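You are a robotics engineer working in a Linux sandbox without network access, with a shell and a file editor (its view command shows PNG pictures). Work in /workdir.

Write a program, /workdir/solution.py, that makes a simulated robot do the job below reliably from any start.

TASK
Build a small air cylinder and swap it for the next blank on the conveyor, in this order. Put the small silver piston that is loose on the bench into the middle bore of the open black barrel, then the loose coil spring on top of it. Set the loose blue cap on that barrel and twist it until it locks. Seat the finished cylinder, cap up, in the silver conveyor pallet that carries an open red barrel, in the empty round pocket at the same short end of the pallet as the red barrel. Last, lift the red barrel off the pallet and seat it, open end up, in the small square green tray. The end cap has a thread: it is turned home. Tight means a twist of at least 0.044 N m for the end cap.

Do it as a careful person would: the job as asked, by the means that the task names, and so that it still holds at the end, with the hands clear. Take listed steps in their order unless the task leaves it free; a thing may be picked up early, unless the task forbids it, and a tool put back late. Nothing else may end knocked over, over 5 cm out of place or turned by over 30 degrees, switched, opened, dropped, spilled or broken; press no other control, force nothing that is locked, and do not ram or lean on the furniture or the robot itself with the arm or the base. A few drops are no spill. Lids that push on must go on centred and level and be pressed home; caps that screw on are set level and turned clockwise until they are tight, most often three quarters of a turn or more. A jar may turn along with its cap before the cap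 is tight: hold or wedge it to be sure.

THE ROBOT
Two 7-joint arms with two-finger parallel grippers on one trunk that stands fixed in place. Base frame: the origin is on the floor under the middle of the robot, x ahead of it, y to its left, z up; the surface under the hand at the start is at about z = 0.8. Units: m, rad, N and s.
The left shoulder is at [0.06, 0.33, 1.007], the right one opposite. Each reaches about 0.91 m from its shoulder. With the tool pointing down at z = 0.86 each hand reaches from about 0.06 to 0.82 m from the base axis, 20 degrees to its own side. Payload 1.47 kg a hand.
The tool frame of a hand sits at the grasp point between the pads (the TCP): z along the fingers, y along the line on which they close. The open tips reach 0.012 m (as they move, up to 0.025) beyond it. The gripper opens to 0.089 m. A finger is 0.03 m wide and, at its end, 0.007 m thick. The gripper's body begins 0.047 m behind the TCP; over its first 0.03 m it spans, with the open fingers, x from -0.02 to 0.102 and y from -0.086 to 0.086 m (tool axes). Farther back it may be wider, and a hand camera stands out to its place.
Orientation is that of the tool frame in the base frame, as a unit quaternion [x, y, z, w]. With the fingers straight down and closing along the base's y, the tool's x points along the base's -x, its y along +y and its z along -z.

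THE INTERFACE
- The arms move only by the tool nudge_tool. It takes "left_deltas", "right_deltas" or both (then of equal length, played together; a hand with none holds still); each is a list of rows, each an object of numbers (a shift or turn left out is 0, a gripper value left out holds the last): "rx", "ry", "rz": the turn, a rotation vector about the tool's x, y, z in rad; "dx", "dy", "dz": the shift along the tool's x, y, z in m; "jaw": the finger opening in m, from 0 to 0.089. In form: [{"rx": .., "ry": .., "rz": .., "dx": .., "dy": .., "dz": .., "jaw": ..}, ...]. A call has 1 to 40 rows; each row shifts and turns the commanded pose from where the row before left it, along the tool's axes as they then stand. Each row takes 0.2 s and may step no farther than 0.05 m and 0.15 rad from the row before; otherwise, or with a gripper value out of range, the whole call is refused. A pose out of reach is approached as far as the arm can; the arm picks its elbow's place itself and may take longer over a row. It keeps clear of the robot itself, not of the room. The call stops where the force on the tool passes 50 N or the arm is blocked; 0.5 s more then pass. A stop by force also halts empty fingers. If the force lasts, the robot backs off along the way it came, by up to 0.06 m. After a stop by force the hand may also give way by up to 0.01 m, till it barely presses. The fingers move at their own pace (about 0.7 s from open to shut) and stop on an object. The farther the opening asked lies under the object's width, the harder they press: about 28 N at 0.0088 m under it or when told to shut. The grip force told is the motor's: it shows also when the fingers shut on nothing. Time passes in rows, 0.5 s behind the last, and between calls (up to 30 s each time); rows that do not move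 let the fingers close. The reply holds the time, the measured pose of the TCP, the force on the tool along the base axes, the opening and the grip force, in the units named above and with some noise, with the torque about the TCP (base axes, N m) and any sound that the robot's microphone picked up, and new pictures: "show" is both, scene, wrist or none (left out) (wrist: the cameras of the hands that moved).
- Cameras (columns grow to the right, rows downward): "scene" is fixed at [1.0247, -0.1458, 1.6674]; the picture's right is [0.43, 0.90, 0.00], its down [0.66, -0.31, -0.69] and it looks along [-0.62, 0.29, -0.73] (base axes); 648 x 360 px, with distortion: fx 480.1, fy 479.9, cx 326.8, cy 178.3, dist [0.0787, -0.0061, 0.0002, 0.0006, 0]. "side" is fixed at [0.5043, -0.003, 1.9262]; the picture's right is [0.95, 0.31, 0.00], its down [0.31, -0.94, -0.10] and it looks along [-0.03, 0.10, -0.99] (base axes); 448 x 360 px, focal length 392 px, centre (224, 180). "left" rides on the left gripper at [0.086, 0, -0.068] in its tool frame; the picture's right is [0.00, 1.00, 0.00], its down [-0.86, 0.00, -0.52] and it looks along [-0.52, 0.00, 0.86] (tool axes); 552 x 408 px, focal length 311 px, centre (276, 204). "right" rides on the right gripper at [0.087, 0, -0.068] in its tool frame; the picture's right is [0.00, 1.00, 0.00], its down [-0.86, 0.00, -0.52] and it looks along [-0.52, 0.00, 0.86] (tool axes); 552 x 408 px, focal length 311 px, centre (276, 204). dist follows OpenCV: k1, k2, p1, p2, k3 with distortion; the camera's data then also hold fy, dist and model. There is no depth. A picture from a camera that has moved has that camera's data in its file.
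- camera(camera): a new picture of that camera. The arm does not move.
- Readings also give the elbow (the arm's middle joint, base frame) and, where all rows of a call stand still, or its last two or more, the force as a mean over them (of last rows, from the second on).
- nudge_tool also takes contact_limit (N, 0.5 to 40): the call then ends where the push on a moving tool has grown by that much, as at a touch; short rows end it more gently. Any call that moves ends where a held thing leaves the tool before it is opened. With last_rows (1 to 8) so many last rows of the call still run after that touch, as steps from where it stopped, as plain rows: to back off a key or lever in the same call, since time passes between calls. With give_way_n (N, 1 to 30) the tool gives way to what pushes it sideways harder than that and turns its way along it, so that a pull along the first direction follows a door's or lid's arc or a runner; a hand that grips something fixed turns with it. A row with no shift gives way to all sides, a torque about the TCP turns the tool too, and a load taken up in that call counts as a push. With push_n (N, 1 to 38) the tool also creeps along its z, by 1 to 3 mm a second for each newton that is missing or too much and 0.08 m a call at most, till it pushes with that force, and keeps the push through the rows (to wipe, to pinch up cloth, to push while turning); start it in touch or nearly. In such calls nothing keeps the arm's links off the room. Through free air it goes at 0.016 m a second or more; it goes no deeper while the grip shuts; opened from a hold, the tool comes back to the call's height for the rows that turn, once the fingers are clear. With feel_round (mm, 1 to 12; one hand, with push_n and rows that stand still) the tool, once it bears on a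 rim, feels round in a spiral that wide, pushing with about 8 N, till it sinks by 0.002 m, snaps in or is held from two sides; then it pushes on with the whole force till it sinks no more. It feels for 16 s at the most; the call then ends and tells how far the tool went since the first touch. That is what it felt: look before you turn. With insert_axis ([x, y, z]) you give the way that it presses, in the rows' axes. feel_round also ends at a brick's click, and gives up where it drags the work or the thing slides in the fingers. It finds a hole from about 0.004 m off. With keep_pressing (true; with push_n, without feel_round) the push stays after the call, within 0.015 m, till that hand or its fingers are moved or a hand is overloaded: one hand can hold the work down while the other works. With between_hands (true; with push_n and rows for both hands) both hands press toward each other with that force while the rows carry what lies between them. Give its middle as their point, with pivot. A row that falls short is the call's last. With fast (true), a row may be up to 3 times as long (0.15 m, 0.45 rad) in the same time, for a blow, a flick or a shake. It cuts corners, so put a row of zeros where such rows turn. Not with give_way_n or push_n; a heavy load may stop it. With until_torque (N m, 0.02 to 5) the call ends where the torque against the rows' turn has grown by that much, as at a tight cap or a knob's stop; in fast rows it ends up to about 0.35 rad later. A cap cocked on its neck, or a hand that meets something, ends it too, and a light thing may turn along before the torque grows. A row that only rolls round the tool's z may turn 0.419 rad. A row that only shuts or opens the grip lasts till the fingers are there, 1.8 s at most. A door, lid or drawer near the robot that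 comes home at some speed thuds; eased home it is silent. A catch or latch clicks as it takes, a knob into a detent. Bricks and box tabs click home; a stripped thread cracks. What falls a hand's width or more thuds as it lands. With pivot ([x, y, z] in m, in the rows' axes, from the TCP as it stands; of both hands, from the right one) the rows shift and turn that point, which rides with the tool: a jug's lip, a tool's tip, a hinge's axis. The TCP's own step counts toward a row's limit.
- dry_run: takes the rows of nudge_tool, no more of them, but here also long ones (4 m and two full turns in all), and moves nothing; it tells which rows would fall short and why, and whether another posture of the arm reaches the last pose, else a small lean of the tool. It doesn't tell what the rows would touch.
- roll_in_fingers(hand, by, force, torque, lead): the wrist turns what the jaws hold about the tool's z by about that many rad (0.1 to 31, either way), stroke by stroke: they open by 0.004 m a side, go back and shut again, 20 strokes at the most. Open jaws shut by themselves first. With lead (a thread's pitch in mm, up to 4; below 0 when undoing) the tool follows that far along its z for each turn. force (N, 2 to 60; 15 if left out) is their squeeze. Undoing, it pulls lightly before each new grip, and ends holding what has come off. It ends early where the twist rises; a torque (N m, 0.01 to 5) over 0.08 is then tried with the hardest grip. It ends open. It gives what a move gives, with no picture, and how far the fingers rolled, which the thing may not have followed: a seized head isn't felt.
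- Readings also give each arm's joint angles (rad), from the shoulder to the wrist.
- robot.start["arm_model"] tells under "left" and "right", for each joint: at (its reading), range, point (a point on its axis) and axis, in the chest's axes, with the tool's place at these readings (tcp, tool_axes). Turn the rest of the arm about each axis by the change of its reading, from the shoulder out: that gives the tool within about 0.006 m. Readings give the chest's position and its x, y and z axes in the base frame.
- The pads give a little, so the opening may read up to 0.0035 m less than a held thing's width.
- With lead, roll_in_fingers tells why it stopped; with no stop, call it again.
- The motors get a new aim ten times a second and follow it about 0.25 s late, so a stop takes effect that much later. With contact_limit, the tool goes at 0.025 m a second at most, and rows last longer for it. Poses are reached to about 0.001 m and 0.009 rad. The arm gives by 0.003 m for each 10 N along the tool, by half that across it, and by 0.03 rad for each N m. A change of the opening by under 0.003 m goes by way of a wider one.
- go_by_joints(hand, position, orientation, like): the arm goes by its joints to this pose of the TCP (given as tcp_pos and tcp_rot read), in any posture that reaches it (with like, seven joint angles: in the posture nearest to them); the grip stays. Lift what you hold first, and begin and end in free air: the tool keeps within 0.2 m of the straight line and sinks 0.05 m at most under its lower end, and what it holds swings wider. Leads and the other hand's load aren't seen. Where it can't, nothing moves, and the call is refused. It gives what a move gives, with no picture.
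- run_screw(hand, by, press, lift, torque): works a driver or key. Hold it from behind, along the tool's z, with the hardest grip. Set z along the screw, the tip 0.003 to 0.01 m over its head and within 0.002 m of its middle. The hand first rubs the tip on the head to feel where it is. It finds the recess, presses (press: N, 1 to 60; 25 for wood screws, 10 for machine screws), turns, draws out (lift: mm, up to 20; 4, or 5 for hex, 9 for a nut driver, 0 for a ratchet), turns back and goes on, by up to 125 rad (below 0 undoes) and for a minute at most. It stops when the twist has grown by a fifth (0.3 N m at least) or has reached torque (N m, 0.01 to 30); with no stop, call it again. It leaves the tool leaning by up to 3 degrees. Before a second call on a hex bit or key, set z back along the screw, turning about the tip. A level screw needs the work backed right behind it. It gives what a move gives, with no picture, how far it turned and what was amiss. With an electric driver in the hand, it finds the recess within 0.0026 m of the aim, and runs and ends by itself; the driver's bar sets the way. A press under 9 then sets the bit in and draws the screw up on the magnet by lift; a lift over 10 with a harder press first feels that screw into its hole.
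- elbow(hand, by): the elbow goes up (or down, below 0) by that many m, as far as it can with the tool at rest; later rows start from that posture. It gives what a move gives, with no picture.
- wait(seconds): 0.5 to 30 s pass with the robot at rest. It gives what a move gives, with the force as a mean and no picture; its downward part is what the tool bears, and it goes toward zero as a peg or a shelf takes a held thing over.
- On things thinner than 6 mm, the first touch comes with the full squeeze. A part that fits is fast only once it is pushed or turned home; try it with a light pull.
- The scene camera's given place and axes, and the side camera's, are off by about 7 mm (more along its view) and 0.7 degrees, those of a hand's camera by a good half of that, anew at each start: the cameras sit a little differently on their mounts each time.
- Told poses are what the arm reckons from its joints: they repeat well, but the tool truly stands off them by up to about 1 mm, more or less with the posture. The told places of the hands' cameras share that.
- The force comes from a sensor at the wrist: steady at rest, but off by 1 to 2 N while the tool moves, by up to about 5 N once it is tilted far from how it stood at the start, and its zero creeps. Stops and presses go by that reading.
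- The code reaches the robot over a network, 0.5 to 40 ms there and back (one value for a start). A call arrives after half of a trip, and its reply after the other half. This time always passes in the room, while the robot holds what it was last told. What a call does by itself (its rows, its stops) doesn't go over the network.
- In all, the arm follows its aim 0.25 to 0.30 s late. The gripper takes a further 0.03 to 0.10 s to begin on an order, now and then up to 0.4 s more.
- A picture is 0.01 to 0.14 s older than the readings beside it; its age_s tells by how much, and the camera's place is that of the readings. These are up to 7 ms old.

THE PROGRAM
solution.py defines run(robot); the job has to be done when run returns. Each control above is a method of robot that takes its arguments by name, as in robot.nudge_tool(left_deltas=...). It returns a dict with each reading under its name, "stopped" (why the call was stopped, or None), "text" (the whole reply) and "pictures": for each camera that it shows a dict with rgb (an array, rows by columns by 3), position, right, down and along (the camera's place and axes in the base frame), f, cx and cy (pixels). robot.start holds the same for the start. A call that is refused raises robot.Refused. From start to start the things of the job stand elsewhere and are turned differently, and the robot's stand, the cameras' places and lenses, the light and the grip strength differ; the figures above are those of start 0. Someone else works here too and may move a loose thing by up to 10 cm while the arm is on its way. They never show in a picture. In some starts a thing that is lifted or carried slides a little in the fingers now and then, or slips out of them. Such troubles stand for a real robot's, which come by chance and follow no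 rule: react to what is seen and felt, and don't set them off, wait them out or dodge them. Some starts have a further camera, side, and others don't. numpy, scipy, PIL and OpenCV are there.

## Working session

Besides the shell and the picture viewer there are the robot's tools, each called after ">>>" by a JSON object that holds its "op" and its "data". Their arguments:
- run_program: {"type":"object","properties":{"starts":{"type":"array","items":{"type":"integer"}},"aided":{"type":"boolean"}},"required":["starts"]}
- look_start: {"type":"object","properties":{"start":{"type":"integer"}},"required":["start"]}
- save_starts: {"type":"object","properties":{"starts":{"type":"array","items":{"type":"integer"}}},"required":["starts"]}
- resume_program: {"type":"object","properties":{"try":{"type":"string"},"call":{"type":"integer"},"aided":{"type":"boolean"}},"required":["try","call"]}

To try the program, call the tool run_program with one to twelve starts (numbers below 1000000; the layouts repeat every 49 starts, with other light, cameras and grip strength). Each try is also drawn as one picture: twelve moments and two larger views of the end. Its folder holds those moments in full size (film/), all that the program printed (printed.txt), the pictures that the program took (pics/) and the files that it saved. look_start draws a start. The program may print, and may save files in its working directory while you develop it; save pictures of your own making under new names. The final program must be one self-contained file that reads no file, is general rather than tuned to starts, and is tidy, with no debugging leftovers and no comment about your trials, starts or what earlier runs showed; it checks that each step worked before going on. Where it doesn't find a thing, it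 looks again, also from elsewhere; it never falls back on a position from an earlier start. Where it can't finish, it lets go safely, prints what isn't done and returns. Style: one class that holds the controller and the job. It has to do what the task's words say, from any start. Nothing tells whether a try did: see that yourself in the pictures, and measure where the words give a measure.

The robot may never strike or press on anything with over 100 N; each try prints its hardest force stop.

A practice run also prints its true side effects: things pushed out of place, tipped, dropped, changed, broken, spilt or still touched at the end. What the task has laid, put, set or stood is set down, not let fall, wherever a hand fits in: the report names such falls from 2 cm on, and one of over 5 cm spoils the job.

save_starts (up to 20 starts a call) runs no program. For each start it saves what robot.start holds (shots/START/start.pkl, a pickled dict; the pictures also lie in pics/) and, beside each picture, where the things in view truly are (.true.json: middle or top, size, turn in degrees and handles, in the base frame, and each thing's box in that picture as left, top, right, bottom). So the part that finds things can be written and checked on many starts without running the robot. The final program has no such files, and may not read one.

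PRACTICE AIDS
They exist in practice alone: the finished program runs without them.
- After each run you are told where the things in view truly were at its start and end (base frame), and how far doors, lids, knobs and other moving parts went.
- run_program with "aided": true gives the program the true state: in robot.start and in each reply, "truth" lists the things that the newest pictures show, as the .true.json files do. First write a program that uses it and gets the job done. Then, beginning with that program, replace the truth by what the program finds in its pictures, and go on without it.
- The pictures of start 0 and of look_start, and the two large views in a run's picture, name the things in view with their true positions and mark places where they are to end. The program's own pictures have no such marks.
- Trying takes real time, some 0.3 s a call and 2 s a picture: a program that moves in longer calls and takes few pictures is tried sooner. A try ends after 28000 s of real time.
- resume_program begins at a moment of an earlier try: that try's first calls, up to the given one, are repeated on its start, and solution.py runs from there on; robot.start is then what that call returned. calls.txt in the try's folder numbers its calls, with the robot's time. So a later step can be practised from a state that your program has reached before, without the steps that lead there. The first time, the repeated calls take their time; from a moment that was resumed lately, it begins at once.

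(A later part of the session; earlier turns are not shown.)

>>> {"op": "run_program", "data": {"starts": [2,16], "aided": true}}

```text
start 2: the program ran to its end; ended at 269 s after 212 calls; force stops 0; side effects: none; picture: runs/017_start2/film.png
truly, at the start (base frame, m): small piston middle [0.439, 0.017, 0.811], turned 80.0 degrees; barrel black top [0.416, -0.062, 0.802], turned 36.0 degrees; coil spring middle [0.336, -0.036, 0.808], turned -86.0 degrees; narrow-bore barrel middle [0.416, -0.062, 0.812], turned 73.0 degrees; pallet 07 front left pocket top [0.711, 0.274, 0.965], turned -90.0 degrees; wide-bore barrel middle [0.711, 0.208, 0.977], turned -80.0 degrees; green sample tray top [0.553, -0.208, 0.804], turned -36.0 degrees; end cap middle [0.389, -0.2, 0.804], turned -90.0 degrees
truly, at the end (base frame, m): small piston middle [0.711, 0.276, 0.978], turned 108.0 degrees; barrel black top [0.711, 0.276, 0.967], turned 74.0 degrees; narrow-bore barrel middle [0.711, 0.276, 0.977], turned 111.0 degrees; pallet 07 front left pocket top [0.711, 0.275, 0.965], turned -90.0 degrees; wide-bore barrel middle [0.553, -0.208, 0.816], turned -116.0 degrees; green sample tray top [0.553, -0.208, 0.804], turned -36.0 degrees; cap feed button middle [0.555, -0.541, 0.854], slid to -0.0 (shut 0.0, open 0.003); spring feed button middle [0.555, -0.589, 0.854], slid to -0.0 (shut 0.0, open 0.003); belt stop button middle [0.555, -0.493, 0.854], slid to -0.0 (shut 0.0, open 0.003); belt start button middle [0.555, -0.445, 0.854], slid to -0.0 (shut 0.0, open 0.003)
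truly, parts that move: left data plug front screw turns from 0 (shut) to 720 (open) degrees: 0 at the start, 0 to 0 on the way, 0 at the end; belt start button slides from 0 (shut) to 3 (open) mm: -0 at the start, -0 to -0 on the way, -0 at the end; main switch turns from 0 (shut) to 90 (open) degrees: 90 at the start, 90 to 90 on the way, 90 at the end; belt stop button slides from 0 (shut) to 3 (open) mm: -0 at the start, -0 to -0 on the way, -0 at the end; right data plug front screw turns from 0 (shut) to 720 (open) degrees: 0 at the start, 0 to 0 on the way, 0 at the end; breaker box door turns from 0 (shut) to 100 (open) degrees: 0 at the start, 0 to 0 on the way, 0 at the end; cap feed button slides from 0 (shut) to 3 (open) mm: -0 at the start, -0 to -0 on the way, -0 at the end; belt direction switch turns from 0 (shut) to 90 (open) degrees: 0 at the start, 0 to 0 on the way, 0 at the end

start 16: the program ran to its end; ended at 233 s after 250 calls; force stops 0; side effects: cap spare is still touched; picture: runs/017_start16/film.png
truly, at the start (base frame, m): small piston middle [0.312, 0.255, 0.811], turned 172.0 degrees; barrel black top [0.336, 0.32, 0.802], turned 56.0 degrees; coil spring middle [0.396, 0.293, 0.808], turned 5.0 degrees; narrow-bore barrel middle [0.336, 0.32, 0.812], turned 93.0 degrees; pallet 07 front left pocket top [0.344, 0.732, 0.965], turned -45.0 degrees; wide-bore barrel middle [0.391, 0.685, 0.977], turned -35.0 degrees; green sample tray top [0.392, 0.434, 0.804], turned 103.0 degrees; workpiece pallet middle [0.407, 0.748, 0.951], turned -45.0 degrees; left data plug front screw middle [0.515, 0.531, 0.864], turned to 0.0 degrees (shut 0.0, open 720.0); green sample tray middle [0.392, 0.434, 0.805],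 turned 103.0 degrees; relay module middle [0.493, 0.427, 0.821], turned -33.0 degrees; left data plug middle [0.532, 0.548, 0.856], turned -45.0 degrees; left data plug back screw middle [0.549, 0.565, 0.864], turned to 0.0 degrees (shut 0.0, open 720.0)
truly, at the end (base frame, m): small piston middle [0.334, 0.322, 0.813], turned -175.0 degrees; barrel black top [0.333, 0.322, 0.802], turned 56.0 degrees; coil spring middle [0.333, 0.322, 0.815], turned 14.0 degrees; narrow-bore barrel middle [0.333, 0.322, 0.812], turned 93.0 degrees; pallet 07 front left pocket top [0.344, 0.732, 0.965], turned -45.0 degrees; wide-bore barrel middle [0.391, 0.685, 0.977], turned -35.0 degrees; green sample tray top [0.392, 0.434, 0.804], turned 103.0 degrees; end cap middle [0.334, 0.323, 0.832], turned -28.0 degrees; green sample tray middle [0.392, 0.434, 0.805], turned 103.0 degrees; relay module middle [0.493, 0.427, 0.821], turned -33.0 degrees; left data plug middle [0.532, 0.548, 0.856], turned -45.0 degrees; left data plug back screw middle [0.549, 0.565, 0.864], turned to 0.0 degrees (shut 0.0, open 720.0); left data cable middle [0.567, 0.579, 0.651]; workpiece pallet middle [0.407, 0.748, 0.951], turned -45.0 degrees
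truly, parts that move: left data plug front screw turns from 0 (shut) to 720 (open) degrees: 0 at the start, 0 to 0 on the way, 0 at the end; left data plug back screw turns from 0 (shut) to 720 (open) degrees: 0 at the start, 0 to 0 on the way, 0 at the end; circuit breaker turns from 0 (shut) to 50 (open) degrees: 50 at the start, 50 to 50 on the way, 50 at the end; breaker box door turns from 0 (shut) to 100 (open) degrees: 0 at the start, 0 to 0 on the way, 0 at the end; belt start button slides from 0 (shut) to 3 (open) mm: -0 at the start, -0 to -0 on the way, -0 at the end; right data plug front screw turns from 0 (shut) to 720 (open) degrees: 0 at the start, 0 to 0 on the way, 0 at the end; main switch turns from 0 (shut) to 90 (open) degrees: 90 at the start, 90 to 90 on the way, 90 at the end
```

```bash
cd /workdir; for s in 2 16; do grep -v " look \|in hand\|   target\|  miss" runs/017_start$s/say.txt | cut -c1-200; done
```

```text
   0.0 STEP piston
  15.5 mount [ 1.6704  5.1546 -4.8142  3.2953 -2.4771  4.3182] [ 0.416  -0.0616  0.8   ] 0.9262
  25.5 located piston [0.439  0.0174 0.8   ] [0.  0.4 0. ] 0.3111
  31.5 grip right [0.4454, 0.0146, 0.8397] F [0.2, 0.0, 0.6] jaw 0.0075 25.4 
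  31.5 point [ 7.0476 -0.4789 39.6862]
  34.9 located black barrel [ 0.4157 -0.0614  0.8   ] [-0.2905  0.1683 -0.    ] 0.9643
  40.5 PECK piston 0 height 22.8875
  47.4 PECK piston -0.4 height 11.9045
  53.7 STEP spring
  65.9 located spring [ 0.336 -0.036  0.8  ] [0. 0. 0.] 0.423
  72.1 grip right [0.3366, -0.0363, 0.8349] F [0.1, -0.3, 0.5] jaw 0.0151 25.4 
  72.1 point [ 0.724  -0.0428 34.8989]
  75.7 located black barrel [ 0.4159 -0.0615  0.8   ] [-0.1021 -0.1221 -0.    ] 0.9762
  82.2 PECK spring 0 height 16.2011
  87.4 STEP cap
  93.7 located cap [ 0.389  -0.1996  0.8   ] [-0.0259  0.4329 -0.    ] 1.0
  98.1 cap top 0.8082
 103.8 grip right [0.3891, -0.1998, 0.8287] F [0.1, -0.4, 0.0] jaw 0.04 25.9 
 103.8 point [ 0.229   0.1363 28.4636]
 107.4 located black barrel [ 0.416  -0.0614  0.8   ] [-0.0473  0.0176 -0.    ] 0.9643
 114.2 PECK cap 0.0 height 24.9374
 117.7 PECK cap 0.0 height 24.9357
 122.7 PECK cap 0.0 height 25.0381
 128.0 PECK cap 0.0 height 21.8382
 129.5 STEP tighten
 134.5 located cylinder [ 0.4165 -0.0622  0.8   ] [0.4906 0.7892 0.    ] 0.9762
 139.4 top [ 0.3094 -0.1892  1.9364]
 147.7 STOP right [0.4197, -0.0602, 0.8543] F [-0.4, -0.9, 2.5] jaw 0.0216 0.1 stopped in row 31 (right hand): the torque grew by the amount asked; the commanded pose is now the measured on
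 147.7 turned 47.75 True
 149.8 STOP right [0.4223, -0.0582, 0.8542] F [-0.5, -0.9, 1.8] jaw 0.0216 0.5 stopped in row 9 (right hand): the torque grew by the amount asked; the commanded pose is now the measured one
 149.8 turned 1.2167 True
 150.6 STEP cylinder
 174.5 mount [ 0.0879  2.8284 -2.2016  5.8262 -8.9807 -5.1176] [ 0.4217 -0.0556  0.8   ] 0.9595
 180.4 located red barrel [0.7102 0.2092 0.9641] [-0.772   1.2108 -0.9338] 0.8393
 185.1 pocket [0.7104 0.2756 0.9641] [-0.6  1.6  0. ] 0.872
 191.4 located cylinder [ 0.4216 -0.0557  0.8   ] [-0.1317 -0.0742 -0.    ] 0.9643
 198.2 grip left [0.417, -0.0507, 0.8382] F [0.4, -0.1, 0.0] jaw 0.04 25.9 
 198.2 point [-13.7183   0.2177  36.2904]
 216.2 PECK cylinder 0 height 1.0768
 219.2 STEP blank
 235.9 located red barrel [0.7103 0.2092 0.9635] [ 0.1102 -0.0143 -0.5875] 0.8214
 242.1 grip left [0.7039, 0.211, 1.0017] F [0.3, -0.8, 0.5] jaw 0.0395 25.0 
 242.1 point [-13.8895   0.6254  36.2251]
 251.3 located tray [ 0.5519 -0.2063  0.8   ] [-1.0794  1.6521 -0.    ] 1.0
 258.4 PECK red barrel 0 height 2.5724
   0.0 STEP piston
  24.2 mount [ 0.0359  0.1488  5.5282 -1.0646 -1.2069 -4.2096] [0.3362 0.3205 0.8   ] 0.969
  35.6 located piston [0.3116 0.2566 0.8   ] [-0.4  1.6  0. ] 0.2794
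  41.6 grip left [0.3151, 0.262, 0.8394] F [0.0, -0.2, 0.0] jaw 0.008 27.8 
  41.6 point [ 6.353  -0.4238 39.411 ]
  45.0 located black barrel [0.3364 0.3205 0.8   ] [ 0.1541 -0.0366 -0.    ] 0.9643
  49.4 PECK piston 0 height 22.6582
  59.8 PECK piston -0.4 height 11.6996
  64.9 STEP spring
  74.8 located spring [0.395  0.2934 0.8   ] [-1.   0.4  0. ] 0.44
  81.1 grip left [0.3943, 0.2933, 0.8347] F [0.1, -0.1, 0.2] jaw 0.0152 26.2 
  81.1 point [-0.4805 -0.7159 34.6965]
  85.5 located black barrel [0.3359 0.3204 0.8   ] [-0.5063  0.0078 -0.    ] 0.9881
  93.6 PECK spring 0 height 23.1164
  99.2 PECK spring -0.4 height 16.1031
 104.4 STEP cap
 110.6 located cap [0.4254 0.2541 0.8   ] [-0.5824  1.0875 -0.    ] 1.0
 116.2 cap top 0.8082
 122.1 grip left [0.4246, 0.2544, 0.8284] F [-0.1, 0.0, -0.1] jaw 0.0391 26.7 
 122.1 point [ 0.057  -0.799  28.1658]
 125.7 located black barrel [0.3359 0.3202 0.8   ] [-0.3449 -0.6768 -0.    ] 0.9524
 132.4 PECK cap 0.0 height 24.8383
 141.2 PECK cap 0.0 height 25.1362
 146.0 PECK cap 0.0 height 25.0365
 150.8 PECK cap 0.0 height 24.6389
 159.6 PECK cap 0.0 height 25.4392
 164.3 PECK cap 0.0 height 25.1344
 171.5 PECK cap 0.0 height 25.3346
 177.5 PECK cap 0.0 height 25.137
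 184.6 PECK cap 0.0 height 25.0371
 191.9 PECK cap 0.0 height 24.9356
 200.6 PECK cap 0.0 height 25.0345
 206.6 PECK cap 0.0 height 24.6403
 214.2 PECK cap 0.0 height 24.7374
 218.9 PECK cap 0.0 height 24.9374
 225.2 PECK cap 0.0 height 25.3348
 232.5 PECK cap 0.0 height 25.0348
 233.3 TROUBLE the cap found no way into the barrel
 233.3  left [0.3339, 0.324, 0.8566] F [-0.2, -0.4, -0.6] jaw 0.0391 26.8 
```

```bash
cd /workdir; ls; ls dev runs; wc -l dev/*.py; cat dev/main.py
```

```text
dev
pics
runs
shots
solution.py
start0
dev:
base.py
cal.py
cal2.py
dbg.py
e1.py
e2.py
e3.py
e4.py
e5.py
e6.py
e7.py
e8.py
lib.py
logsheet.py
main.py
rings.py
sheet.py
t.py
tab.py
vis.py
x1.py
x2.py
zoom.py

runs:
004_start0
005_start0
005_start12
006_start0
007_start0
008_start0
009_start0
010_start0
010_start2
010_start3
011_start0
011_start2
011_start3
012_start1
012_start4
012_start6
013_start25
014_start1
015_start1
015_start25
016_start1
016_start25
017_start16
017_start2
   73 dev/base.py
   29 dev/cal.py
   28 dev/cal2.py
   86 dev/dbg.py
   29 dev/e1.py
   41 dev/e2.py
   33 dev/e3.py
   21 dev/e4.py
   24 dev/e5.py
   14 dev/e6.py
   29 dev/e7.py
   36 dev/e8.py
   23 dev/lib.py
   10 dev/logsheet.py
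  578 dev/main.py
   34 dev/rings.py
   10 dev/sheet.py
   15 dev/t.py
   16 dev/tab.py
   51 dev/vis.py
   43 dev/x1.py
   21 dev/x2.py
   13 dev/zoom.py
 1257 total
"""Builds an air cylinder on the bench and swaps it for the blank on the conveyor pallet."""
from types import SimpleNamespace

import cv2
import numpy as np
from scipy.optimize import least_squares
from scipy.spatial.transform import Rotation

UP = np.array([0.0, 0.0, 1.0])
LEVEL = np.array([1.0, 1.0, 0.0])
BENCH = 0.8
STILL = {'dx': 0.0}
SIDE = {'left': 1, 'right': -1}
OPEN = 0.089


def part(name, like=None, **facts):
    """A thing's sizes in m, measured up from its base. A coloured thing is known by its silhouette from `foot`
    to `height`, a silver one by `rings` of (radius, height). It is gripped `depth` under its top and `forward`
    of the fingers' middle. In the hand it is found by its `face`."""
    usual = vars(like) if like else dict(colour=None, rings=None, foot=0.0, forward=0.0, face=None, yaw=None)
    return SimpleNamespace(**{**usual, 'name': name, **facts})


PISTON = part('piston', width=0.008, height=0.022, depth=0.007, forward=0.007,
              rings=[(0.0079, 0.001), (0.0079, 0.004), (0.004, 0.013), (0.004, 0.022)],
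              face=part('rod end', rings=[(0.0015, 0.0216)]))
SPRING = part('spring', width=0.0153, height=0.016, depth=0.006,
              rings=[(0.0071, z) for z in (0.001, 0.004, 0.008, 0.012, 0.015)],
              face=part('end coils', rings=[(0.0071, 0.0005), (0.0071, 0.015)]))
CAP = part('cap', colour='blue', width=0.04, foot=0.005, height=0.008, depth=0.0035)
BARREL = part('black barrel', colour='black', width=0.04, height=0.025)
CYLINDER = part('cylinder', BARREL, height=0.028, depth=0.014, face=part('lid', CAP, foot=0.025, height=0.028))
BLANK = part('red barrel', colour='red', width=0.04, height=0.025, depth=0.011)
TRAY = part('tray', colour='green', width=0.06, height=0.01, yaw=0.0)
POCKET = part('pocket', rings=[(0.021, 0.007)])


# Geometry

def turn(vector):
    return Rotation.from_rotvec(vector).as_matrix()


def tip_reach(jaw):
    """How far the fingertips reach beyond the TCP at this opening."""
    return np.sqrt(0.055 ** 2 - (jaw / 2 - 0.009) ** 2) - 0.030


def arm_reach(z, tilt):
    """How far from its shoulder an arm can hold the TCP at this height, with the tool tilted outward."""
    wrist = z + 0.247 * np.cos(tilt) - 0.076 * np.sin(tilt) - 1.007
    return np.sqrt(0.635 ** 2 - wrist ** 2) + 0.247 * np.sin(tilt) + 0.076 * np.cos(tilt)


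def flat_distance(a, b):
    return float(np.hypot(a[0] - b[0], a[1] - b[1]))


# Pictures

def mounted(view, mount):
    """The view with its camera shifted and turned on its mount."""
    view.origin = view.told_origin + view.told_axes @ mount[:3]
    view.axes = view.told_axes @ turn(mount[3:6])
    return view


def project(view, points):
    local = (points - view.origin) @ view.axes
    return view.centre + view.f * local[..., :2] / local[..., 2:]


def on_plane(view, pixels, z):
    rays = np.insert((pixels - view.centre) / view.f, 2, 1.0, axis=-1) @ view.axes.T
    return view.origin + rays * (z - view.origin[2]) / rays[..., 2:]


def sample(image, pixels):
    """The picture's values at a grid of pixels; NaN outside of it."""
    return cv2.remap(image, pixels.astype(np.float32), None, cv2.INTER_CUBIC, borderValue=np.nan)


def channel(view, colour):
    """A grey picture in which things of this colour are bright."""
    r, g, b = np.moveaxis(view.rgb, 2, 0)
    return {'black': -r, 'blue': b - 1.3 * r, 'red': r - g, 'green': g - (r + b) / 2}[colour]


def from_above(view, image, centre, half, cell):
    """The picture laid on the level plane through `centre`; columns run along x, rows along y."""
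    n = int(round(half / cell))
    corner = centre - [n * cell, n * cell, 0] - view.origin
    plane = np.column_stack([[cell, 0, 0], [0, cell, 0], corner])
    lens = np.array([[view.f, 0, view.centre[0]], [0, view.f, view.centre[1]], [0, 0, 1]])
    return cv2.warpPerspective(image, lens @ view.axes.T @ plane, (2 * n + 1,) * 2,
                               flags=cv2.INTER_LINEAR | cv2.WARP_INVERSE_MAP, borderValue=np.nan)


def ring_scores(view, rings, centre, half, cell):
    """For each place round `centre`, how well the picture's edges follow each (radius, height) ring."""
    pixel = np.linalg.norm(view.origin - centre) / view.f
    scores = []
    for radius, height in rings:
        n = int(np.ceil((radius + 2 * pixel) / cell))
        flat = from_above(view, view.shade, centre + height * UP, (round(half / cell) + n) * cell, cell)
        slope = np.nan_to_num(cv2.Sobel(flat, -1, 1, 0) + 1j * cv2.Sobel(flat, -1, 0, 1)) * (pixel / cell / 8)
        edge = slope ** 2 / (np.abs(slope) ** 2 + 0.03 ** 2)
        y, x = np.mgrid[-n:n + 1, -n:n + 1] * cell
        weight = np.exp(-0.5 * ((np.hypot(x, y) - radius) / (0.6 * pixel)) ** 2)
        kernel = weight / weight.sum() * np.exp(2j * np.arctan2(y, x))
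        score = cv2.filter2D(edge.real, -1, kernel.real) + cv2.filter2D(edge.imag, -1, kernel.imag)
        scores.append(score[n:-n, n:-n])
    return np.array(scores)


def best_place(score, centre, cell):
    row, column = np.unravel_index(score.argmax(), score.shape)
    return centre + np.array([column - len(score) // 2, row - len(score) // 2, 0]) * cell, float(score.max())


def fit_rings(views, thing, guess, half):
    cell = 0.0001 if half < 0.005 else 0.0002
    return best_place(np.mean([ring_scores(v, thing.rings, guess, half, cell) for v in views], (0, 1)), guess, cell)


def outline(eye, thing):
    """Points on an upright thing's silhouette as seen from `eye`, with tangents and outward normals."""
    radius = thing.width / 2
    angle = np.linspace(0, 2 * np.pi, 72, endpoint=False)
    along = np.zeros(72)
    if thing.yaw is not None:
        angle = thing.yaw + np.repeat(np.arange(4), 18) * np.pi / 2
        along = np.tile(np.linspace(-0.85, 0.85, 18), 4) * radius
    outward = np.column_stack([np.cos(angle), np.sin(angle), 0 * angle])
    tangent = np.cross(UP, outward)
    heights = np.where(outward @ eye > radius, thing.foot, thing.height)
    points = radius * outward + along[:, None] * tangent + heights[:, None] * UP
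    distance = np.hypot(*eye[:2])
    if distance > 1.2 * radius and thing.height - thing.foot > 0.02:
        angle = np.arctan2(eye[1], eye[0]) + np.repeat([-1, 1], 6) * np.arccos(radius / distance)
        sides = np.column_stack([np.cos(angle), np.sin(angle), 0 * angle])
        heights = np.tile(np.linspace(thing.foot, thing.height, 8)[1:-1], 2)
        points = np.vstack([points, radius * sides + heights[:, None] * UP])
        outward, tangent = np.vstack([outward, sides]), np.vstack([tangent, np.tile(UP, (12, 1))])
    return points, tangent, outward


def find_edges(view, thing, place, reach):
    """The silhouette's points and, for each, the strongest edge within `reach` pixels of where it should show."""
    points, tangent, outward = outline(view.origin - place, thing)
    pixels = project(view, place + points)
    normal = (project(view, place + points + 1e-4 * tangent) - pixels) @ [[0, -1], [1, 0]]
    normal *= np.sign(np.sum((project(view, place + points + 1e-4 * outward) - pixels) * normal, 1))[:, None]
    normal /= np.linalg.norm(normal, axis=1, keepdims=True) + 1e-12
    steps = np.arange(-reach - 1, reach + 1.01, 0.125)
    profile = sample(channel(view, thing.colour), pixels[:, None] + steps[:, None] * normal[:, None])
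    drop = np.nan_to_num(profile[:, :-16] - profile[:, 16:])
    found = pixels + steps[8:-8][drop.argmax(1), None] * normal
    clear = drop.max(1) > max(8.0, 0.25 * np.percentile(drop.max(1), 75))
    return SimpleNamespace(view=view, points=points[clear], pixels=found[clear], normal=normal[clear], count=len(points))


def edge_misses(edges, place, bias):
    return np.concatenate([np.sum((e.pixels - project(e.view, place + e.points)) * e.normal, 1) - bias for e in edges])


def fit_outline(views, thing, guess, half, free_height=False):
    """Fits a thing's place to its silhouettes; also tells the share of the outline that agrees."""
    place, bias, share = np.array(guess, float), 0.0, 0.0
    for reach in (max(3.0, half * views[0].f / np.linalg.norm(views[0].origin - guess)), 3, 2):
        edges = [find_edges(v, thing, place, reach) for v in views]
        if sum(len(e.points) for e in edges) < 12:
            return place, 0.0

        def misses(x):
            return np.r_[edge_misses(edges, place + x[:3] / 1000, x[3]), x[2] * (0.02 if free_height else 1e3), x[3] * 2]
        fit = least_squares(misses, [0, 0, 0, bias], loss='cauchy', f_scale=reach / 4)
        place, bias = place + fit.x[:3] / 1000, fit.x[3]
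        share = np.sum(np.abs(fit.fun[:-2]) < 1.0) / sum(e.count for e in edges)
    return place, float(share)


def fit(views, thing, guess, half):
    """A thing's place within about `half` of a guess, and how well it fits there, from 0 to 1."""
    return (fit_rings if thing.rings else fit_outline)(views, thing, guess, half)


def fit_mount(views, thing, guess):
    """Fits the camera's offset on its mount together with the place of a round thing seen in all views."""
    x = np.zeros(9)
    spread = np.array([4, 4, 4, 7, 7, 7]) / 2
    for reach in (16, 6, 3, 2):
        edges = [find_edges(mounted(v, x[:6] / 1000), thing, guess + np.r_[x[6:8], 0] / 1000, reach) for v in views]

        def misses(y):
            for view in views:
                mounted(view, y[:6] / 1000)
            return np.r_[edge_misses(edges, guess + np.r_[y[6:8], 0] / 1000, y[8]), y[:6] / spread]
        result = least_squares(misses, x, loss='cauchy', f_scale=reach / 4)
        x = result.x
    share = np.sum(np.abs(result.fun[:-6]) < 1.2) / sum(e.count for e in edges)
    return x[:6] / 1000, guess + np.r_[x[6:8], 0] / 1000, float(share)


class CylinderJob:
    """Drives the two arms through the job, looking before and after each step."""

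    def __init__(self, robot):
        self.robot = robot
        self.reading = dict(robot.start)
        self.hand = None
        self.goal = {hand: self.pose(hand) for hand in SIDE}
        self.mount = {}
        self.places = {}
        self.held = None

    def note(self, *a):
        pass

    # Moving

    def pose(self, hand=None):
        hand = hand or self.hand
        return (np.array(self.reading[hand + '_tcp_pos'], float),
                Rotation.from_quat(self.reading[hand + '_tcp_rot']).as_matrix())

    def shoulder(self, hand=None):
        return np.array([0.06, 0.33 * SIDE[hand or self.hand], 1.007])

    def bearing(self, place):
        x, y, _ = place - self.shoulder()
        return np.arctan2(y, x)

    def facing(self, place, swing, tilt=0.0):
        """Fingers-down tool axes with the camera `swing` degrees round from the shoulder's side of a place."""
        heading = self.bearing(place) + SIDE[self.hand] * np.radians(swing)
        return turn(heading * UP) @ turn([0, tilt, 0]) @ np.diag([-1.0, 1.0, -1.0])

    def heading(self, place, axes, wrist=0.0):
        """The heading of tool axes, unwrapped to lie near the one that this angle of the last joint gives."""
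        near = self.bearing(place) + np.pi + SIDE[self.hand] * wrist
        return near + (np.arctan2(-axes[0, 1], axes[1, 1]) - near + np.pi) % (2 * np.pi) - np.pi

    def nudge(self, rows, **options):
        """Plays rows; tells whether they were stopped early."""
        reply = self.robot.nudge_tool(**{self.hand + '_deltas': rows}, **options)
        self.reading.update(reply)
        short = 'out of reach' in reply['text']
        if reply['stopped'] or short or 'push_n' in options:
            self.goal[self.hand] = self.pose()
        if self.held and not self.holds(self.held.thing):
            name, self.held = self.held.thing.name, None
            raise RuntimeError(f'the {name} slipped out of the fingers')
        if short:
            raise RuntimeError('a pose is out of reach')
        return bool(reply['stopped'])

    def holds(self, thing):
        opening, force = self.reading[self.hand + '_opening'], self.reading[self.hand + '_grasp_force']
        return -0.004 < opening - thing.width < 0.002 and force > 4

    def move(self, place, axes=None, jaw=None, step=0.04, rest=0, **options):
        """Moves the TCP along a straight line; tells whether it was stopped on the way."""
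        start, first = self.goal[self.hand]
        wrist = self.reading[self.hand + '_joint angles'][6]
        swing = 0.0 if axes is None else self.heading(place, axes) - self.heading(start, first, wrist)
        axes = first if axes is None else axes
        lean = Rotation.from_matrix(first.T @ turn(-swing * UP) @ axes).as_rotvec()
        count = int(max(np.linalg.norm(place - start) / step, (abs(swing) + np.linalg.norm(lean)) / 0.14)) + 1
        path = [turn(swing * s * UP) @ first @ turn(lean * s) for s in np.linspace(0, 1, count + 1)]
        rows = []
        for before, after in zip(path, path[1:]):
            values = np.r_[before.T @ (place - start) / count, Rotation.from_matrix(before.T @ after).as_rotvec()]
            rows.append(dict(zip(('dx', 'dy', 'dz', 'rx', 'ry', 'rz'), values.tolist())))
        if jaw is not None:
            rows[0]['jaw'] = float(jaw)
        rows += [STILL] * rest
        self.goal[self.hand] = (np.array(place, float), axes)
        return any(self.nudge(rows[i:i + 40], **options) for i in range(0, len(rows), 40))

    def go(self, place, axes=None, jaw=None):
        """Moves through free air and comes to rest; takes up any offset that a touch left in the commanded pose."""
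        for _ in range(2):
            if self.move(place, axes, jaw, step=0.025 if self.held else 0.04, rest=2):
                raise RuntimeError('the hand was stopped on its way')
            axes = self.goal[self.hand][1]
            at, now = self.pose()
            if np.linalg.norm(at - place) < 0.0014 and Rotation.from_matrix(now.T @ axes).magnitude() < 0.012:
                return
            self.goal[self.hand] = (at, now)

    def set_jaw(self, jaw):
        self.nudge([{'jaw': float(jaw)}] + [STILL] * 3)

    def rise(self, z):
        place = self.goal[self.hand][0]
        if place[2] < z - 0.0005:
            self.move(np.r_[place[:2], z], step=0.015 if place[2] > z - 0.08 else 0.03)

    def travel(self, place, axes, jaw=None):
        """Goes to a pose over whatever lies between: the parts on the bench, or the conveyor."""
        start = self.goal[self.hand][0]
        hang = max(0.025, -(self.goal[self.hand][1] @ self.held.point)[2]) if self.held else 0.025
        if max(start[2], place[2]) > BENCH + 0.18 and flat_distance(start, place) > 0.12:
            height = max(min(start[2], place[2]), BENCH + 0.225 + hang)
            self.rise(height)
            if place[2] < height:
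                self.move(np.r_[place[:2], height], axes, jaw, step=0.025 if self.held else 0.04)
        else:
            self.rise(min(place[2], BENCH + 0.05 + hang))
        self.go(place, axes, jaw)

    def lower(self, distance, force):
        """Goes straight down till something is touched; tells whether it was."""
        return self.move(self.goal[self.hand][0] - distance * UP, step=0.001, contact_limit=force)

    def park(self):
        """Takes the hand up and out to its own side."""
        self.rise(1.07)
        place = self.shoulder() + [0.27, 0.23 * SIDE[self.hand], 0.2]
        self.move(place, self.facing(place, 120), OPEN)

    def use(self, hand):
        """Makes this the working hand, with the other one parked."""
        if hand != self.hand:
            self.hand = 'left' if hand == 'right' else 'right'
            self.park()
            self.hand = hand

    def hand_for(self, *places):
        """The hand that reaches all these places best, and the tilt of the tool that it needs."""
        far = {hand: max(flat_distance(p, self.shoulder(hand)) for p in places) for hand in SIDE}
        for tilt in (0.0, 0.54, 0.75):
            able = [hand for hand in SIDE
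                    if all(flat_distance(p, self.shoulder(hand)) < arm_reach(p[2] + 0.1, tilt) - 0.03 for p in places)]
            if able:
                return (self.hand if self.hand in able else min(able, key=far.get)), tilt
        raise RuntimeError('no hand reaches that far')

    # Looking

    def look(self, tag=''):
        return self.view(self.robot.camera(camera=self.hand)['pictures'][self.hand], self.hand)

    def view(self, picture, hand):
        rgb = picture['rgb'].astype(np.float32)
        axes = np.column_stack([picture['right'], picture['down'], picture['along']])
        view = SimpleNamespace(rgb=rgb, shade=cv2.GaussianBlur(np.log(rgb.mean(2) + 20), (0, 0), 0.6),
                               f=picture['f'], centre=np.array([picture['cx'], picture['cy']]) - 0.5,
                               told_origin=np.array(picture['position'], float),
                               told_axes=Rotation.from_matrix(axes).as_matrix())
        return mounted(view, self.mount.get(hand, np.zeros(6)))

    def look_at(self, place, axes, height, steep=False, aside=0.0, tag=''):
        """Takes a picture with the TCP `height` over a place; a steep one has the camera nearly over it."""
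        tilt = np.arcsin(axes[2, 0])
        spot = place + height * UP + aside * axes[:, 1]
        if steep:
            ahead, camera = np.cross(axes[:, 1], UP), axes @ [0.087, 0, -0.068]
            spot -= ahead * (ahead @ camera + (height + camera[2]) * np.tan(max(0.25 - tilt, -0.15)))
        out = (spot - self.shoulder()) * LEVEL
        spot += out * (np.clip(np.linalg.norm(out), 0.24, arm_reach(spot[2], tilt)) / np.linalg.norm(out) - 1)
        self.travel(spot, axes, None if self.held else OPEN)
        return self.look(tag)

    def calibrate(self, thing):
        """Finds how this hand's camera sits on its mount, from views all round a thing on the bench."""
        if self.hand in self.mount:
            return
        place = self.find(thing)
        poses = [(50, 0.19, False, -0.04), (50, 0.09, False, 0.0), (110, 0.10, True, 0.0),
                 (170, 0.09, False, 0.0), (170, 0.19, True, 0.04)]
        views = [self.look_at(place, self.facing(place, swing), *pose, tag='cal') for swing, *pose in poses]
        mount, place, share = fit_mount(views, thing, place)
        self.note('mount', mount * 1000, place, share)
        if share < 0.6:
            del self.places[thing.name]
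            raise RuntimeError(f'the {thing.name} was not seen alike from all sides')
        self.mount[self.hand], self.places[thing.name] = mount, place

    def locate(self, thing, tilt=0.0, swing=None):
        """Takes a close look at a thing and returns where its base is."""
        for _ in range(3):
            place = self.find(thing)
            axes = self.facing(place, swing or (180 if tilt else 70), tilt)
            height = 0.055 + (-(axes @ self.held.point)[2] if self.held else 0.025 + 0.03 * tilt) + 0.02 * (thing.colour == 'green')
            views = [self.look_at(place, axes, height, steep=True, tag=thing.name)]
            if thing.rings:
                views += [self.look_at(place, self.facing(place, s), height, tag=thing.name) for s in (150, 70)]
            if thing is BLANK:
                views += [self.look_at(place, axes, height, tag=thing.name)]
                found, score = fit_outline(views, thing, place, 0.006, True)
            else:
                found, score = fit(views, thing, place, 0.006)
            self.note('located', thing.name, found, (found - place) * 1000, score)
            if score > (0.25 if thing.rings else 0.55):
                self.places[thing.name] = found
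                return found
            del self.places[thing.name]
        raise RuntimeError(f'the {thing.name} is not to be seen from close by')

    # Handling

    def grasp(self, thing, place, axes):
        """Grips a thing that stands at a place."""
        tips = np.array([thing.forward - 0.012 * axes[2, 0], 0, tip_reach(thing.width)])
        grip = place + (thing.height - thing.depth) * UP - axes @ tips
        self.travel(grip + 0.045 * UP, axes, thing.width + 0.01 if thing is not CAP else 0.022)
        if thing is CAP:
            self.go(grip + 0.009 * UP)
            if not self.lower(0.009, 2):
                raise RuntimeError('the cap is not under the fingers')
            top = self.pose()[0][2] - tip_reach(0.022)
            self.note('cap top', top)
            if abs(top - place[2] - thing.height) > 0.003:
                raise RuntimeError('the cap does not lie flat')
            grip, place = (p + (top - place[2] - thing.height) * UP for p in (grip, place))
            self.go(grip + 0.008 * UP, axes)
            self.set_jaw(thing.width + 0.01)
        else:
            self.go(grip + (thing.depth + 0.008) * UP)
        if self.move(grip, step=0.003, rest=1, contact_limit=3):
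            raise RuntimeError(f'the fingers met something on the way to the {thing.name}')
        self.set_jaw(max(thing.width - 0.011, 0.001))
        self.state('grip')
        if not self.holds(thing):
            raise RuntimeError(f'the {thing.name} is not between the fingers')
        at, now = self.pose()
        self.held = SimpleNamespace(thing=thing, point=now.T @ (place - at) * [1, 0, 1], origin=place, axes=axes)
        self.note('point', now.T @ (place - at) * 1000)

    def held_base(self):
        at, now = self.pose()
        return at + now @ self.held.point

    def align(self, target, place, height, axes, offset):
        """Brings the held thing's base to `height` over a target, by what the camera sees of both. The arm's
        places come in steps of about a millimetre, so the last of the miss is taken out by leaning the tool."""
        thing = self.held.thing
        self.go(place + height * UP + offset - axes @ self.held.point, axes)
        for tries_left in range(4, -1, -1):
            view = self.look('hover')
            at, now = self.pose()
            base, score = fit([view], thing.face or thing, self.held_base(), 0.003)
            self.note('   in hand', (now.T @ (base - self.held_base()))[:2] * 1000, score)
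            if target.colour:
                seen, share = fit([view], target, place, 0.002)
                self.note('   target', (seen - place)[:2] * 1000, share)
                if share < 0.15:
                    del self.places[target.name]
                    raise RuntimeError(f'the {target.name} is no longer there')
                place = self.places[target.name] = seen
            miss = (place + offset - base) * LEVEL
            self.note('   miss', (now.T @ miss)[:2] * 1000)
            if np.linalg.norm(miss) < 0.0003 or not tries_left:
                return place
            goal, goal_axes = self.goal[self.hand]
            leaned = turn(np.cross(miss, UP) / (at - base)[2]) @ goal_axes
            if Rotation.from_matrix(leaned @ axes.T).magnitude() < 0.025:
                self.move(goal, leaned, rest=2)
            else:
                self.move(goal + miss + (goal_axes - axes) @ self.held.point * LEVEL, axes, rest=2)

    def insert(self, target, place, rim, floor, trials, force):
        """Lowers the held thing past a target's `rim` toward its `floor`, trying each (tool axes, offset along
        the tool's x) in turn; tells whether it went in."""
        for axes, shift in trials:
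            place = self.align(target, place, rim + 0.0025, axes, shift * np.cross(UP, axes[:, 1]))
            self.lower(self.held_base()[2] - place[2] - floor, force)
            height = self.held_base()[2] - place[2]
            self.note('PECK', self.held.thing.name, shift * 1000, 'height', height * 1000)
            if height < rim - min(0.003, (rim - floor) / 2.6):
                return True
            self.rise(self.goal[self.hand][0][2] + 0.003)
        return False

    def release(self):
        thing, self.held = self.held.thing, None
        self.set_jaw(thing.width + 0.008)

    # The job

    def load(self, thing):
        """Puts the piston or the spring into the barrel's bore."""
        self.use(self.hand_for(self.find(thing), self.find(BARREL))[0])
        self.calibrate(BARREL)
        place = self.locate(thing)
        del self.places[thing.name]
        self.grasp(thing, place, self.facing(place, 70))
        barrel = self.locate(BARREL)
        axes = self.facing(barrel, 70)
        floor = BARREL.height + 0.0015 - thing.height + thing.depth
        trials = [(axes, shift) for shift in (0, -0.0004, 0.0004, 0, -0.0008, 0.0008, 0)]
        self.insert(BARREL, barrel, 0.023, floor, trials, 4 if thing is PISTON else 3)
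        self.release()
        self.look_at(barrel, axes, 0.08, tag='check')
        self.look_at(barrel, axes, 0.08, steep=True, tag='check')

    def set_cap(self):
        self.use(self.hand_for(self.find(CAP), self.find(BARREL))[0])
        self.calibrate(BARREL)
        place = self.locate(CAP)
        del self.places[CAP.name]
        self.grasp(CAP, place, self.facing(place, 70))
        lift = self.held.origin[2] - BENCH
        barrel = self.locate(BARREL)
        trials = [(self.facing(barrel, swing), 0.0) for swing in (*range(70, 190, 15), *range(182, 70, -15))]
        if not self.insert(BARREL, barrel, 0.0235 + lift, 0.019 + lift, trials, 2.5):
            raise RuntimeError('the cap found no way into the barrel')
        self.release()

    def tighten(self):
        barrel = self.locate(CYLINDER)
        first = 100 if self.hand == 'right' else 170
        top = barrel + (CYLINDER.height + tip_reach(0.022)) * UP
        self.travel(top + 0.04 * UP, self.facing(barrel, first), 0.022)
        self.go(top + 0.006 * UP)
        self.lower(0.009, 2)
        self.note('top', (self.pose()[0] - top) * 1000)
        for rows in (34, 12):
            before = self.pose()[1]
            tight = self.nudge([STILL] * 6 + [{'rz': 0.035}] * rows, push_n=20, until_torque=0.09)
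            self.note('turned', np.degrees(Rotation.from_matrix(before.T @ self.pose()[1]).magnitude()), tight)
        self.rise(top[2] + 0.01)

    def survey_pallet(self, tilt):
        blank = self.locate(BLANK, tilt)
        axes = self.facing(blank, 180 if tilt else 70, tilt)
        view = self.look_at(blank, axes, 0.14, steep=True, tag='pallet')
        pocket = self.find(POCKET) * LEVEL + blank[2] * UP
        views = [self.look_at(pocket, self.facing(pocket, 180 if tilt else 70, tilt), 0.085, steep=s, tag='pocket') for s in (False, True)]
        found, score = fit(views, POCKET, pocket, 0.006)
        self.note('pocket', found, (found - pocket) * 1000, score)
        return found

    def seat_cylinder(self):
        hand, tilt = self.hand_for(self.find(CYLINDER), self.find(BLANK) + [0, 0, 0])
        self.use(hand)
        self.calibrate(CYLINDER)
        pocket = self.survey_pallet(tilt)
        place = self.locate(CYLINDER, tilt)
        self.grasp(CYLINDER, place, self.facing(place, 180 if tilt else 70, tilt))
        axes = self.facing(pocket, 180 if tilt else 70, tilt)
        self.travel(pocket + 0.04 * UP - axes @ self.held.point, axes)
        self.insert(POCKET, pocket, 0.007, -0.002, [(axes, s) for s in (0, 0.001, -0.001, 0.002, -0.002)], 4)
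        self.release()
        self.look_at(pocket, axes, 0.085, steep=True, tag='check')

    def seat_blank(self):
        hand, tilt = self.hand_for(self.find(TRAY), self.find(BLANK))
        self.use(hand)
        place = self.locate(BLANK, tilt)
        self.grasp(BLANK, place, self.facing(place, 180 if tilt else 70, tilt))
        tray = self.locate(TRAY, tilt)
        axes = self.facing(tray, 180 if tilt else 70, tilt)
        self.insert(TRAY, tray, 0.010, 0.002, [(axes, s) for s in (0, 0.001, -0.001, 0.002, -0.002)], 4)
        self.release()
        self.look_at(tray, axes, 0.085, steep=True, tag='check')

    def run(self):
        steps = [('piston', lambda: self.load(PISTON)), ('spring', lambda: self.load(SPRING)), ('cap', self.set_cap),
                 ('tighten', self.tighten), ('cylinder', self.seat_cylinder), ('blank', self.seat_blank)]
        for name, step in steps:
            for attempt in range(3):
                self.note('STEP', name)
                try:
                    step()
                    break
                except RuntimeError as trouble:
                    self.note('TROUBLE', trouble)
                    self.state('')
                    if self.held:
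                        return
                    self.rise(self.goal[self.hand][0][2] + 0.04)
            else:
                return
        self.park()
```

```bash
cd /workdir; cat dev/dbg.py; echo ------; cat dev/lib.py; echo -----; cat dev/logsheet.py; echo ----; cat dev/sheet.py; echo ---; cat dev/tab.py
```

```text
import pickle
np.set_printoptions(precision=4, suppress=True, linewidth=200)
TRUE = {'piston': 'small piston', 'spring': 'coil spring', 'cap': 'end cap', 'black barrel': 'narrow-bore barrel',
        'cylinder': 'narrow-bore barrel', 'red barrel': 'wide-bore barrel', 'tray': 'green sample tray', 'pocket': 'pallet 07 front left pocket'}


class Dbg(CylinderJob):
    def __init__(self, robot):
        self.out = open('say.txt', 'w'); self.log = []; self.truth = {}; self.calls = 0
        super().__init__(robot)
        self.learn(robot.start)

    def learn(self, r):
        for t in r.get('truth', []) or []:
            self.truth[(t['name'], 'top' in t)] = t

    def note(self, *a):
        print('%6.1f' % self.reading['time_s'], *[np.round(x, 4) if isinstance(x, (float, np.ndarray)) else x for x in a], file=self.out, flush=True)

    def state(self, tag):
        r, h = self.reading, self.hand
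        self.note(tag, h, r[h + '_tcp_pos'], 'F', r[h + '_ft_force'], 'jaw', r[h + '_opening'], r[h + '_grasp_force'], (r['stopped'] or '')[:110])

    def nudge(self, rows, **o):
        self.calls += 1
        s = super().nudge(rows, **o)
        self.learn(self.reading)
        extra = [l for l in self.reading['text'].split('\n') if l and not l.startswith(('left', 'right', 'time', 'chest', 'stopped'))]
        if (s and 'changed by as much' not in self.reading['stopped']) or extra:
            self.state('STOP' if s else 'msg')
            if extra: self.note('   ', extra)
        return s

    def look(self, tag=''):
        self.calls += 1
        r = self.robot.camera(camera=self.hand); self.learn(r)
        pic = r['pictures'][self.hand]
        self.log.append(dict(tag=tag, hand=self.hand, pic=pic, truth=dict(self.truth), mount=self.mount.get(self.hand), pose=self.pose(), held=self.held and (self.held.thing.name, self.held.point),
                             jaw=self.reading[self.hand + '_opening']))
        t = self.held and self.truth.get((TRUE[self.held.thing.name], False))
        if t:
            at, now = self.pose()
            t = (now.T @ (np.array(t['centre']) - self.held_base() - self.held.thing.height / 2 * UP) * 1000).round(1), t['tilt']
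        self.note('look', len(self.log) - 1, tag, 'call', self.calls, *(('slid', *t) if t else ()))
        return self.view(pic, self.hand)

    def T(self, name):
        t = self.truth.get((TRUE[name], False))
        if t is None:
            return np.r_[self.truth[(TRUE[name], True)]['top'][:2], BENCH]
        return np.r_[t['centre'][:2], BENCH]

    def tell(self, *names):
        for n in names:
            t = self.truth.get((TRUE[n], False))
            if t: self.note('   TRUE', n, t['centre'], t['yaw'], t['tilt'])

    def save(self):
        pickle.dump(self.log, open('log.pkl', 'wb'))


class Aided(Dbg):
    def find(self, thing):
        if thing.name not in self.places:
            if self.hand and thing.name not in ('pocket', 'red barrel') and TRUE[thing.name] in [k[0] for k in self.truth]:
                p = self.T(thing.name)
                if flat_distance(p, self.shoulder()) < 0.75:
                    self.look_at(p, self.facing(p, 70), 0.22, tag='survey')
            elif TRUE[thing.name] not in [k[0] for k in self.truth]:
                self.look_at(self.T('black barrel'), self.facing(self.T('black barrel'), 70), 0.3, tag='survey')
            t = self.truth.get((TRUE[thing.name], False)) or self.truth[(TRUE[thing.name], True)]
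            self.places[thing.name] = self.T(thing.name) + (0.165 * UP if thing.name in ('pocket', 'red barrel') and (t.get('centre') or t['top'])[2] > 0.9 else 0)
            if thing is TRAY: TRAY.yaw = np.radians(t['yaw'])
        return self.places[thing.name]


def run(robot):
    j = (Aided if 'AID' in globals() else Dbg)(robot)
    try:
        j.run()
    except Exception:
        import traceback; j.note(traceback.format_exc())
    finally:
        j.save()
------
import pickle,sys,glob,json,warnings
exec(open('/workdir/dev/main.py').read())
np.set_printoptions(precision=2,suppress=True,linewidth=200)
def V(e,mount=None):
    j=CylinderJob.__new__(CylinderJob); m=e.get('mount') if mount is None else mount
    j.mount={} if m is None else {'h':m}
    return j.view(e['pic'],'h')
def load(run): return pickle.load(open(f'/workdir/runs/{run}/log.pkl','rb'))
def tru(e,name):
    t=e['truth'].get((name,False)); return None if t is None else np.array(t['centre'])
def grid(ims,n,out='/workdir/pics/z.png'):
    ims=[i if i.ndim==3 else cv2.cvtColor(i.astype(np.uint8),cv2.COLOR_GRAY2BGR) for i in ims]
    while len(ims)%n: ims.append(ims[0]*0)
    cv2.imwrite(out,np.vstack([np.hstack(ims[i:i+n]) for i in range(0,len(ims),n)]).astype(np.uint8))
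def crop(v,P,w=40,gamma=0.7,size=320,text='',marks=()):
    u=project(v,P); k=size/(2*w)
    M=np.array([[k,0,size/2-k*u[0]],[0,k,size/2-k*u[1]]])
    im=cv2.warpAffine(((v.rgb[:,:,::-1]/255.)**gamma*255).astype(np.uint8),M,(size,size),flags=cv2.INTER_CUBIC)
    for Q in marks:
        for q in project(v,Q): cv2.circle(im,tuple(int(round(x)) for x in M@np.r_[q,1]),0,(0,0,255),-1)
    cv2.putText(im,text,(3,15),0,0.5,(0,255,255),1); return im
def circ(c,r,z,n=40):
    a=np.linspace(0,2*np.pi,n,endpoint=False); return c+np.c_[r*np.cos(a),r*np.sin(a),0*a+z]
-----
import pickle,sys,numpy as np,cv2
L=pickle.load(open(sys.argv[1],'rb'))
idx=[int(x) for x in sys.argv[2:]] or range(len(L))
ims=[]
for i in idx:
    im=L[i]['pic']['rgb'][:,:,::-1].copy()
    cv2.putText(im,f"{i} {L[i]['tag']}",(5,20),0,0.6,(0,255,255),2); ims.append(im)
n=3
while len(ims)%n: ims.append(ims[0]*0)
cv2.imwrite('pics/a.png',np.vstack([np.hstack(ims[i:i+n]) for i in range(0,len(ims),n)]))
----
import pickle,sys,numpy as np,cv2
cam=sys.argv[1]; ss=[int(x) for x in sys.argv[3:]]
ims=[]
for s in ss:
    d=pickle.load(open(f'shots/{s}/start.pkl','rb'))
    im=d['pictures'][cam]['rgb'][:,:,::-1].copy()
    cv2.putText(im,str(s),(5,20),0,0.7,(0,255,255),2); ims.append(im)
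n=3
while len(ims)%n: ims.append(ims[0]*0)
cv2.imwrite(sys.argv[2],np.vstack([np.hstack(ims[i:i+n]) for i in range(0,len(ims),n)]))
---
import json,glob,pickle,numpy as np
names=set()
for s in range(49):
    d=pickle.load(open(f'shots/{s}/start.pkl','rb'))
    T={}
    for f in glob.glob(f'shots/{s}/pics/*.true.json'):
        for t in json.load(open(f))['things']:
            T[(t['name'],'top' in t)]=t
    def g(n,top=False,k=3):
        t=T.get((n,top))
        if t is None: return '      -      '
        return ','.join('%6.3f'%v for v in t.get('centre',t.get('top'))[:k])
    known=['small piston','barrel black','coil spring','narrow-bore barrel','pallet 07 front left pocket','wide-bore barrel','green sample tray','end cap','relay module']
    print(s,len(d['pictures']),'pis',g('small piston',k=2),'spr',g('coil spring',k=2),'cap',g('end cap',k=2),'bar',g('narrow-bore barrel'),'tray',g('green sample tray',True,2),'red',g('wide-bore barrel'),'pk',g('pallet 07 front left pocket',True,2),'rel',g('relay module',k=2), [t.get('tilt') for t in T.values() if t.get('tilt')])
    for k,t in T.items():
        if k[0] not in known: print('      ',t)
```

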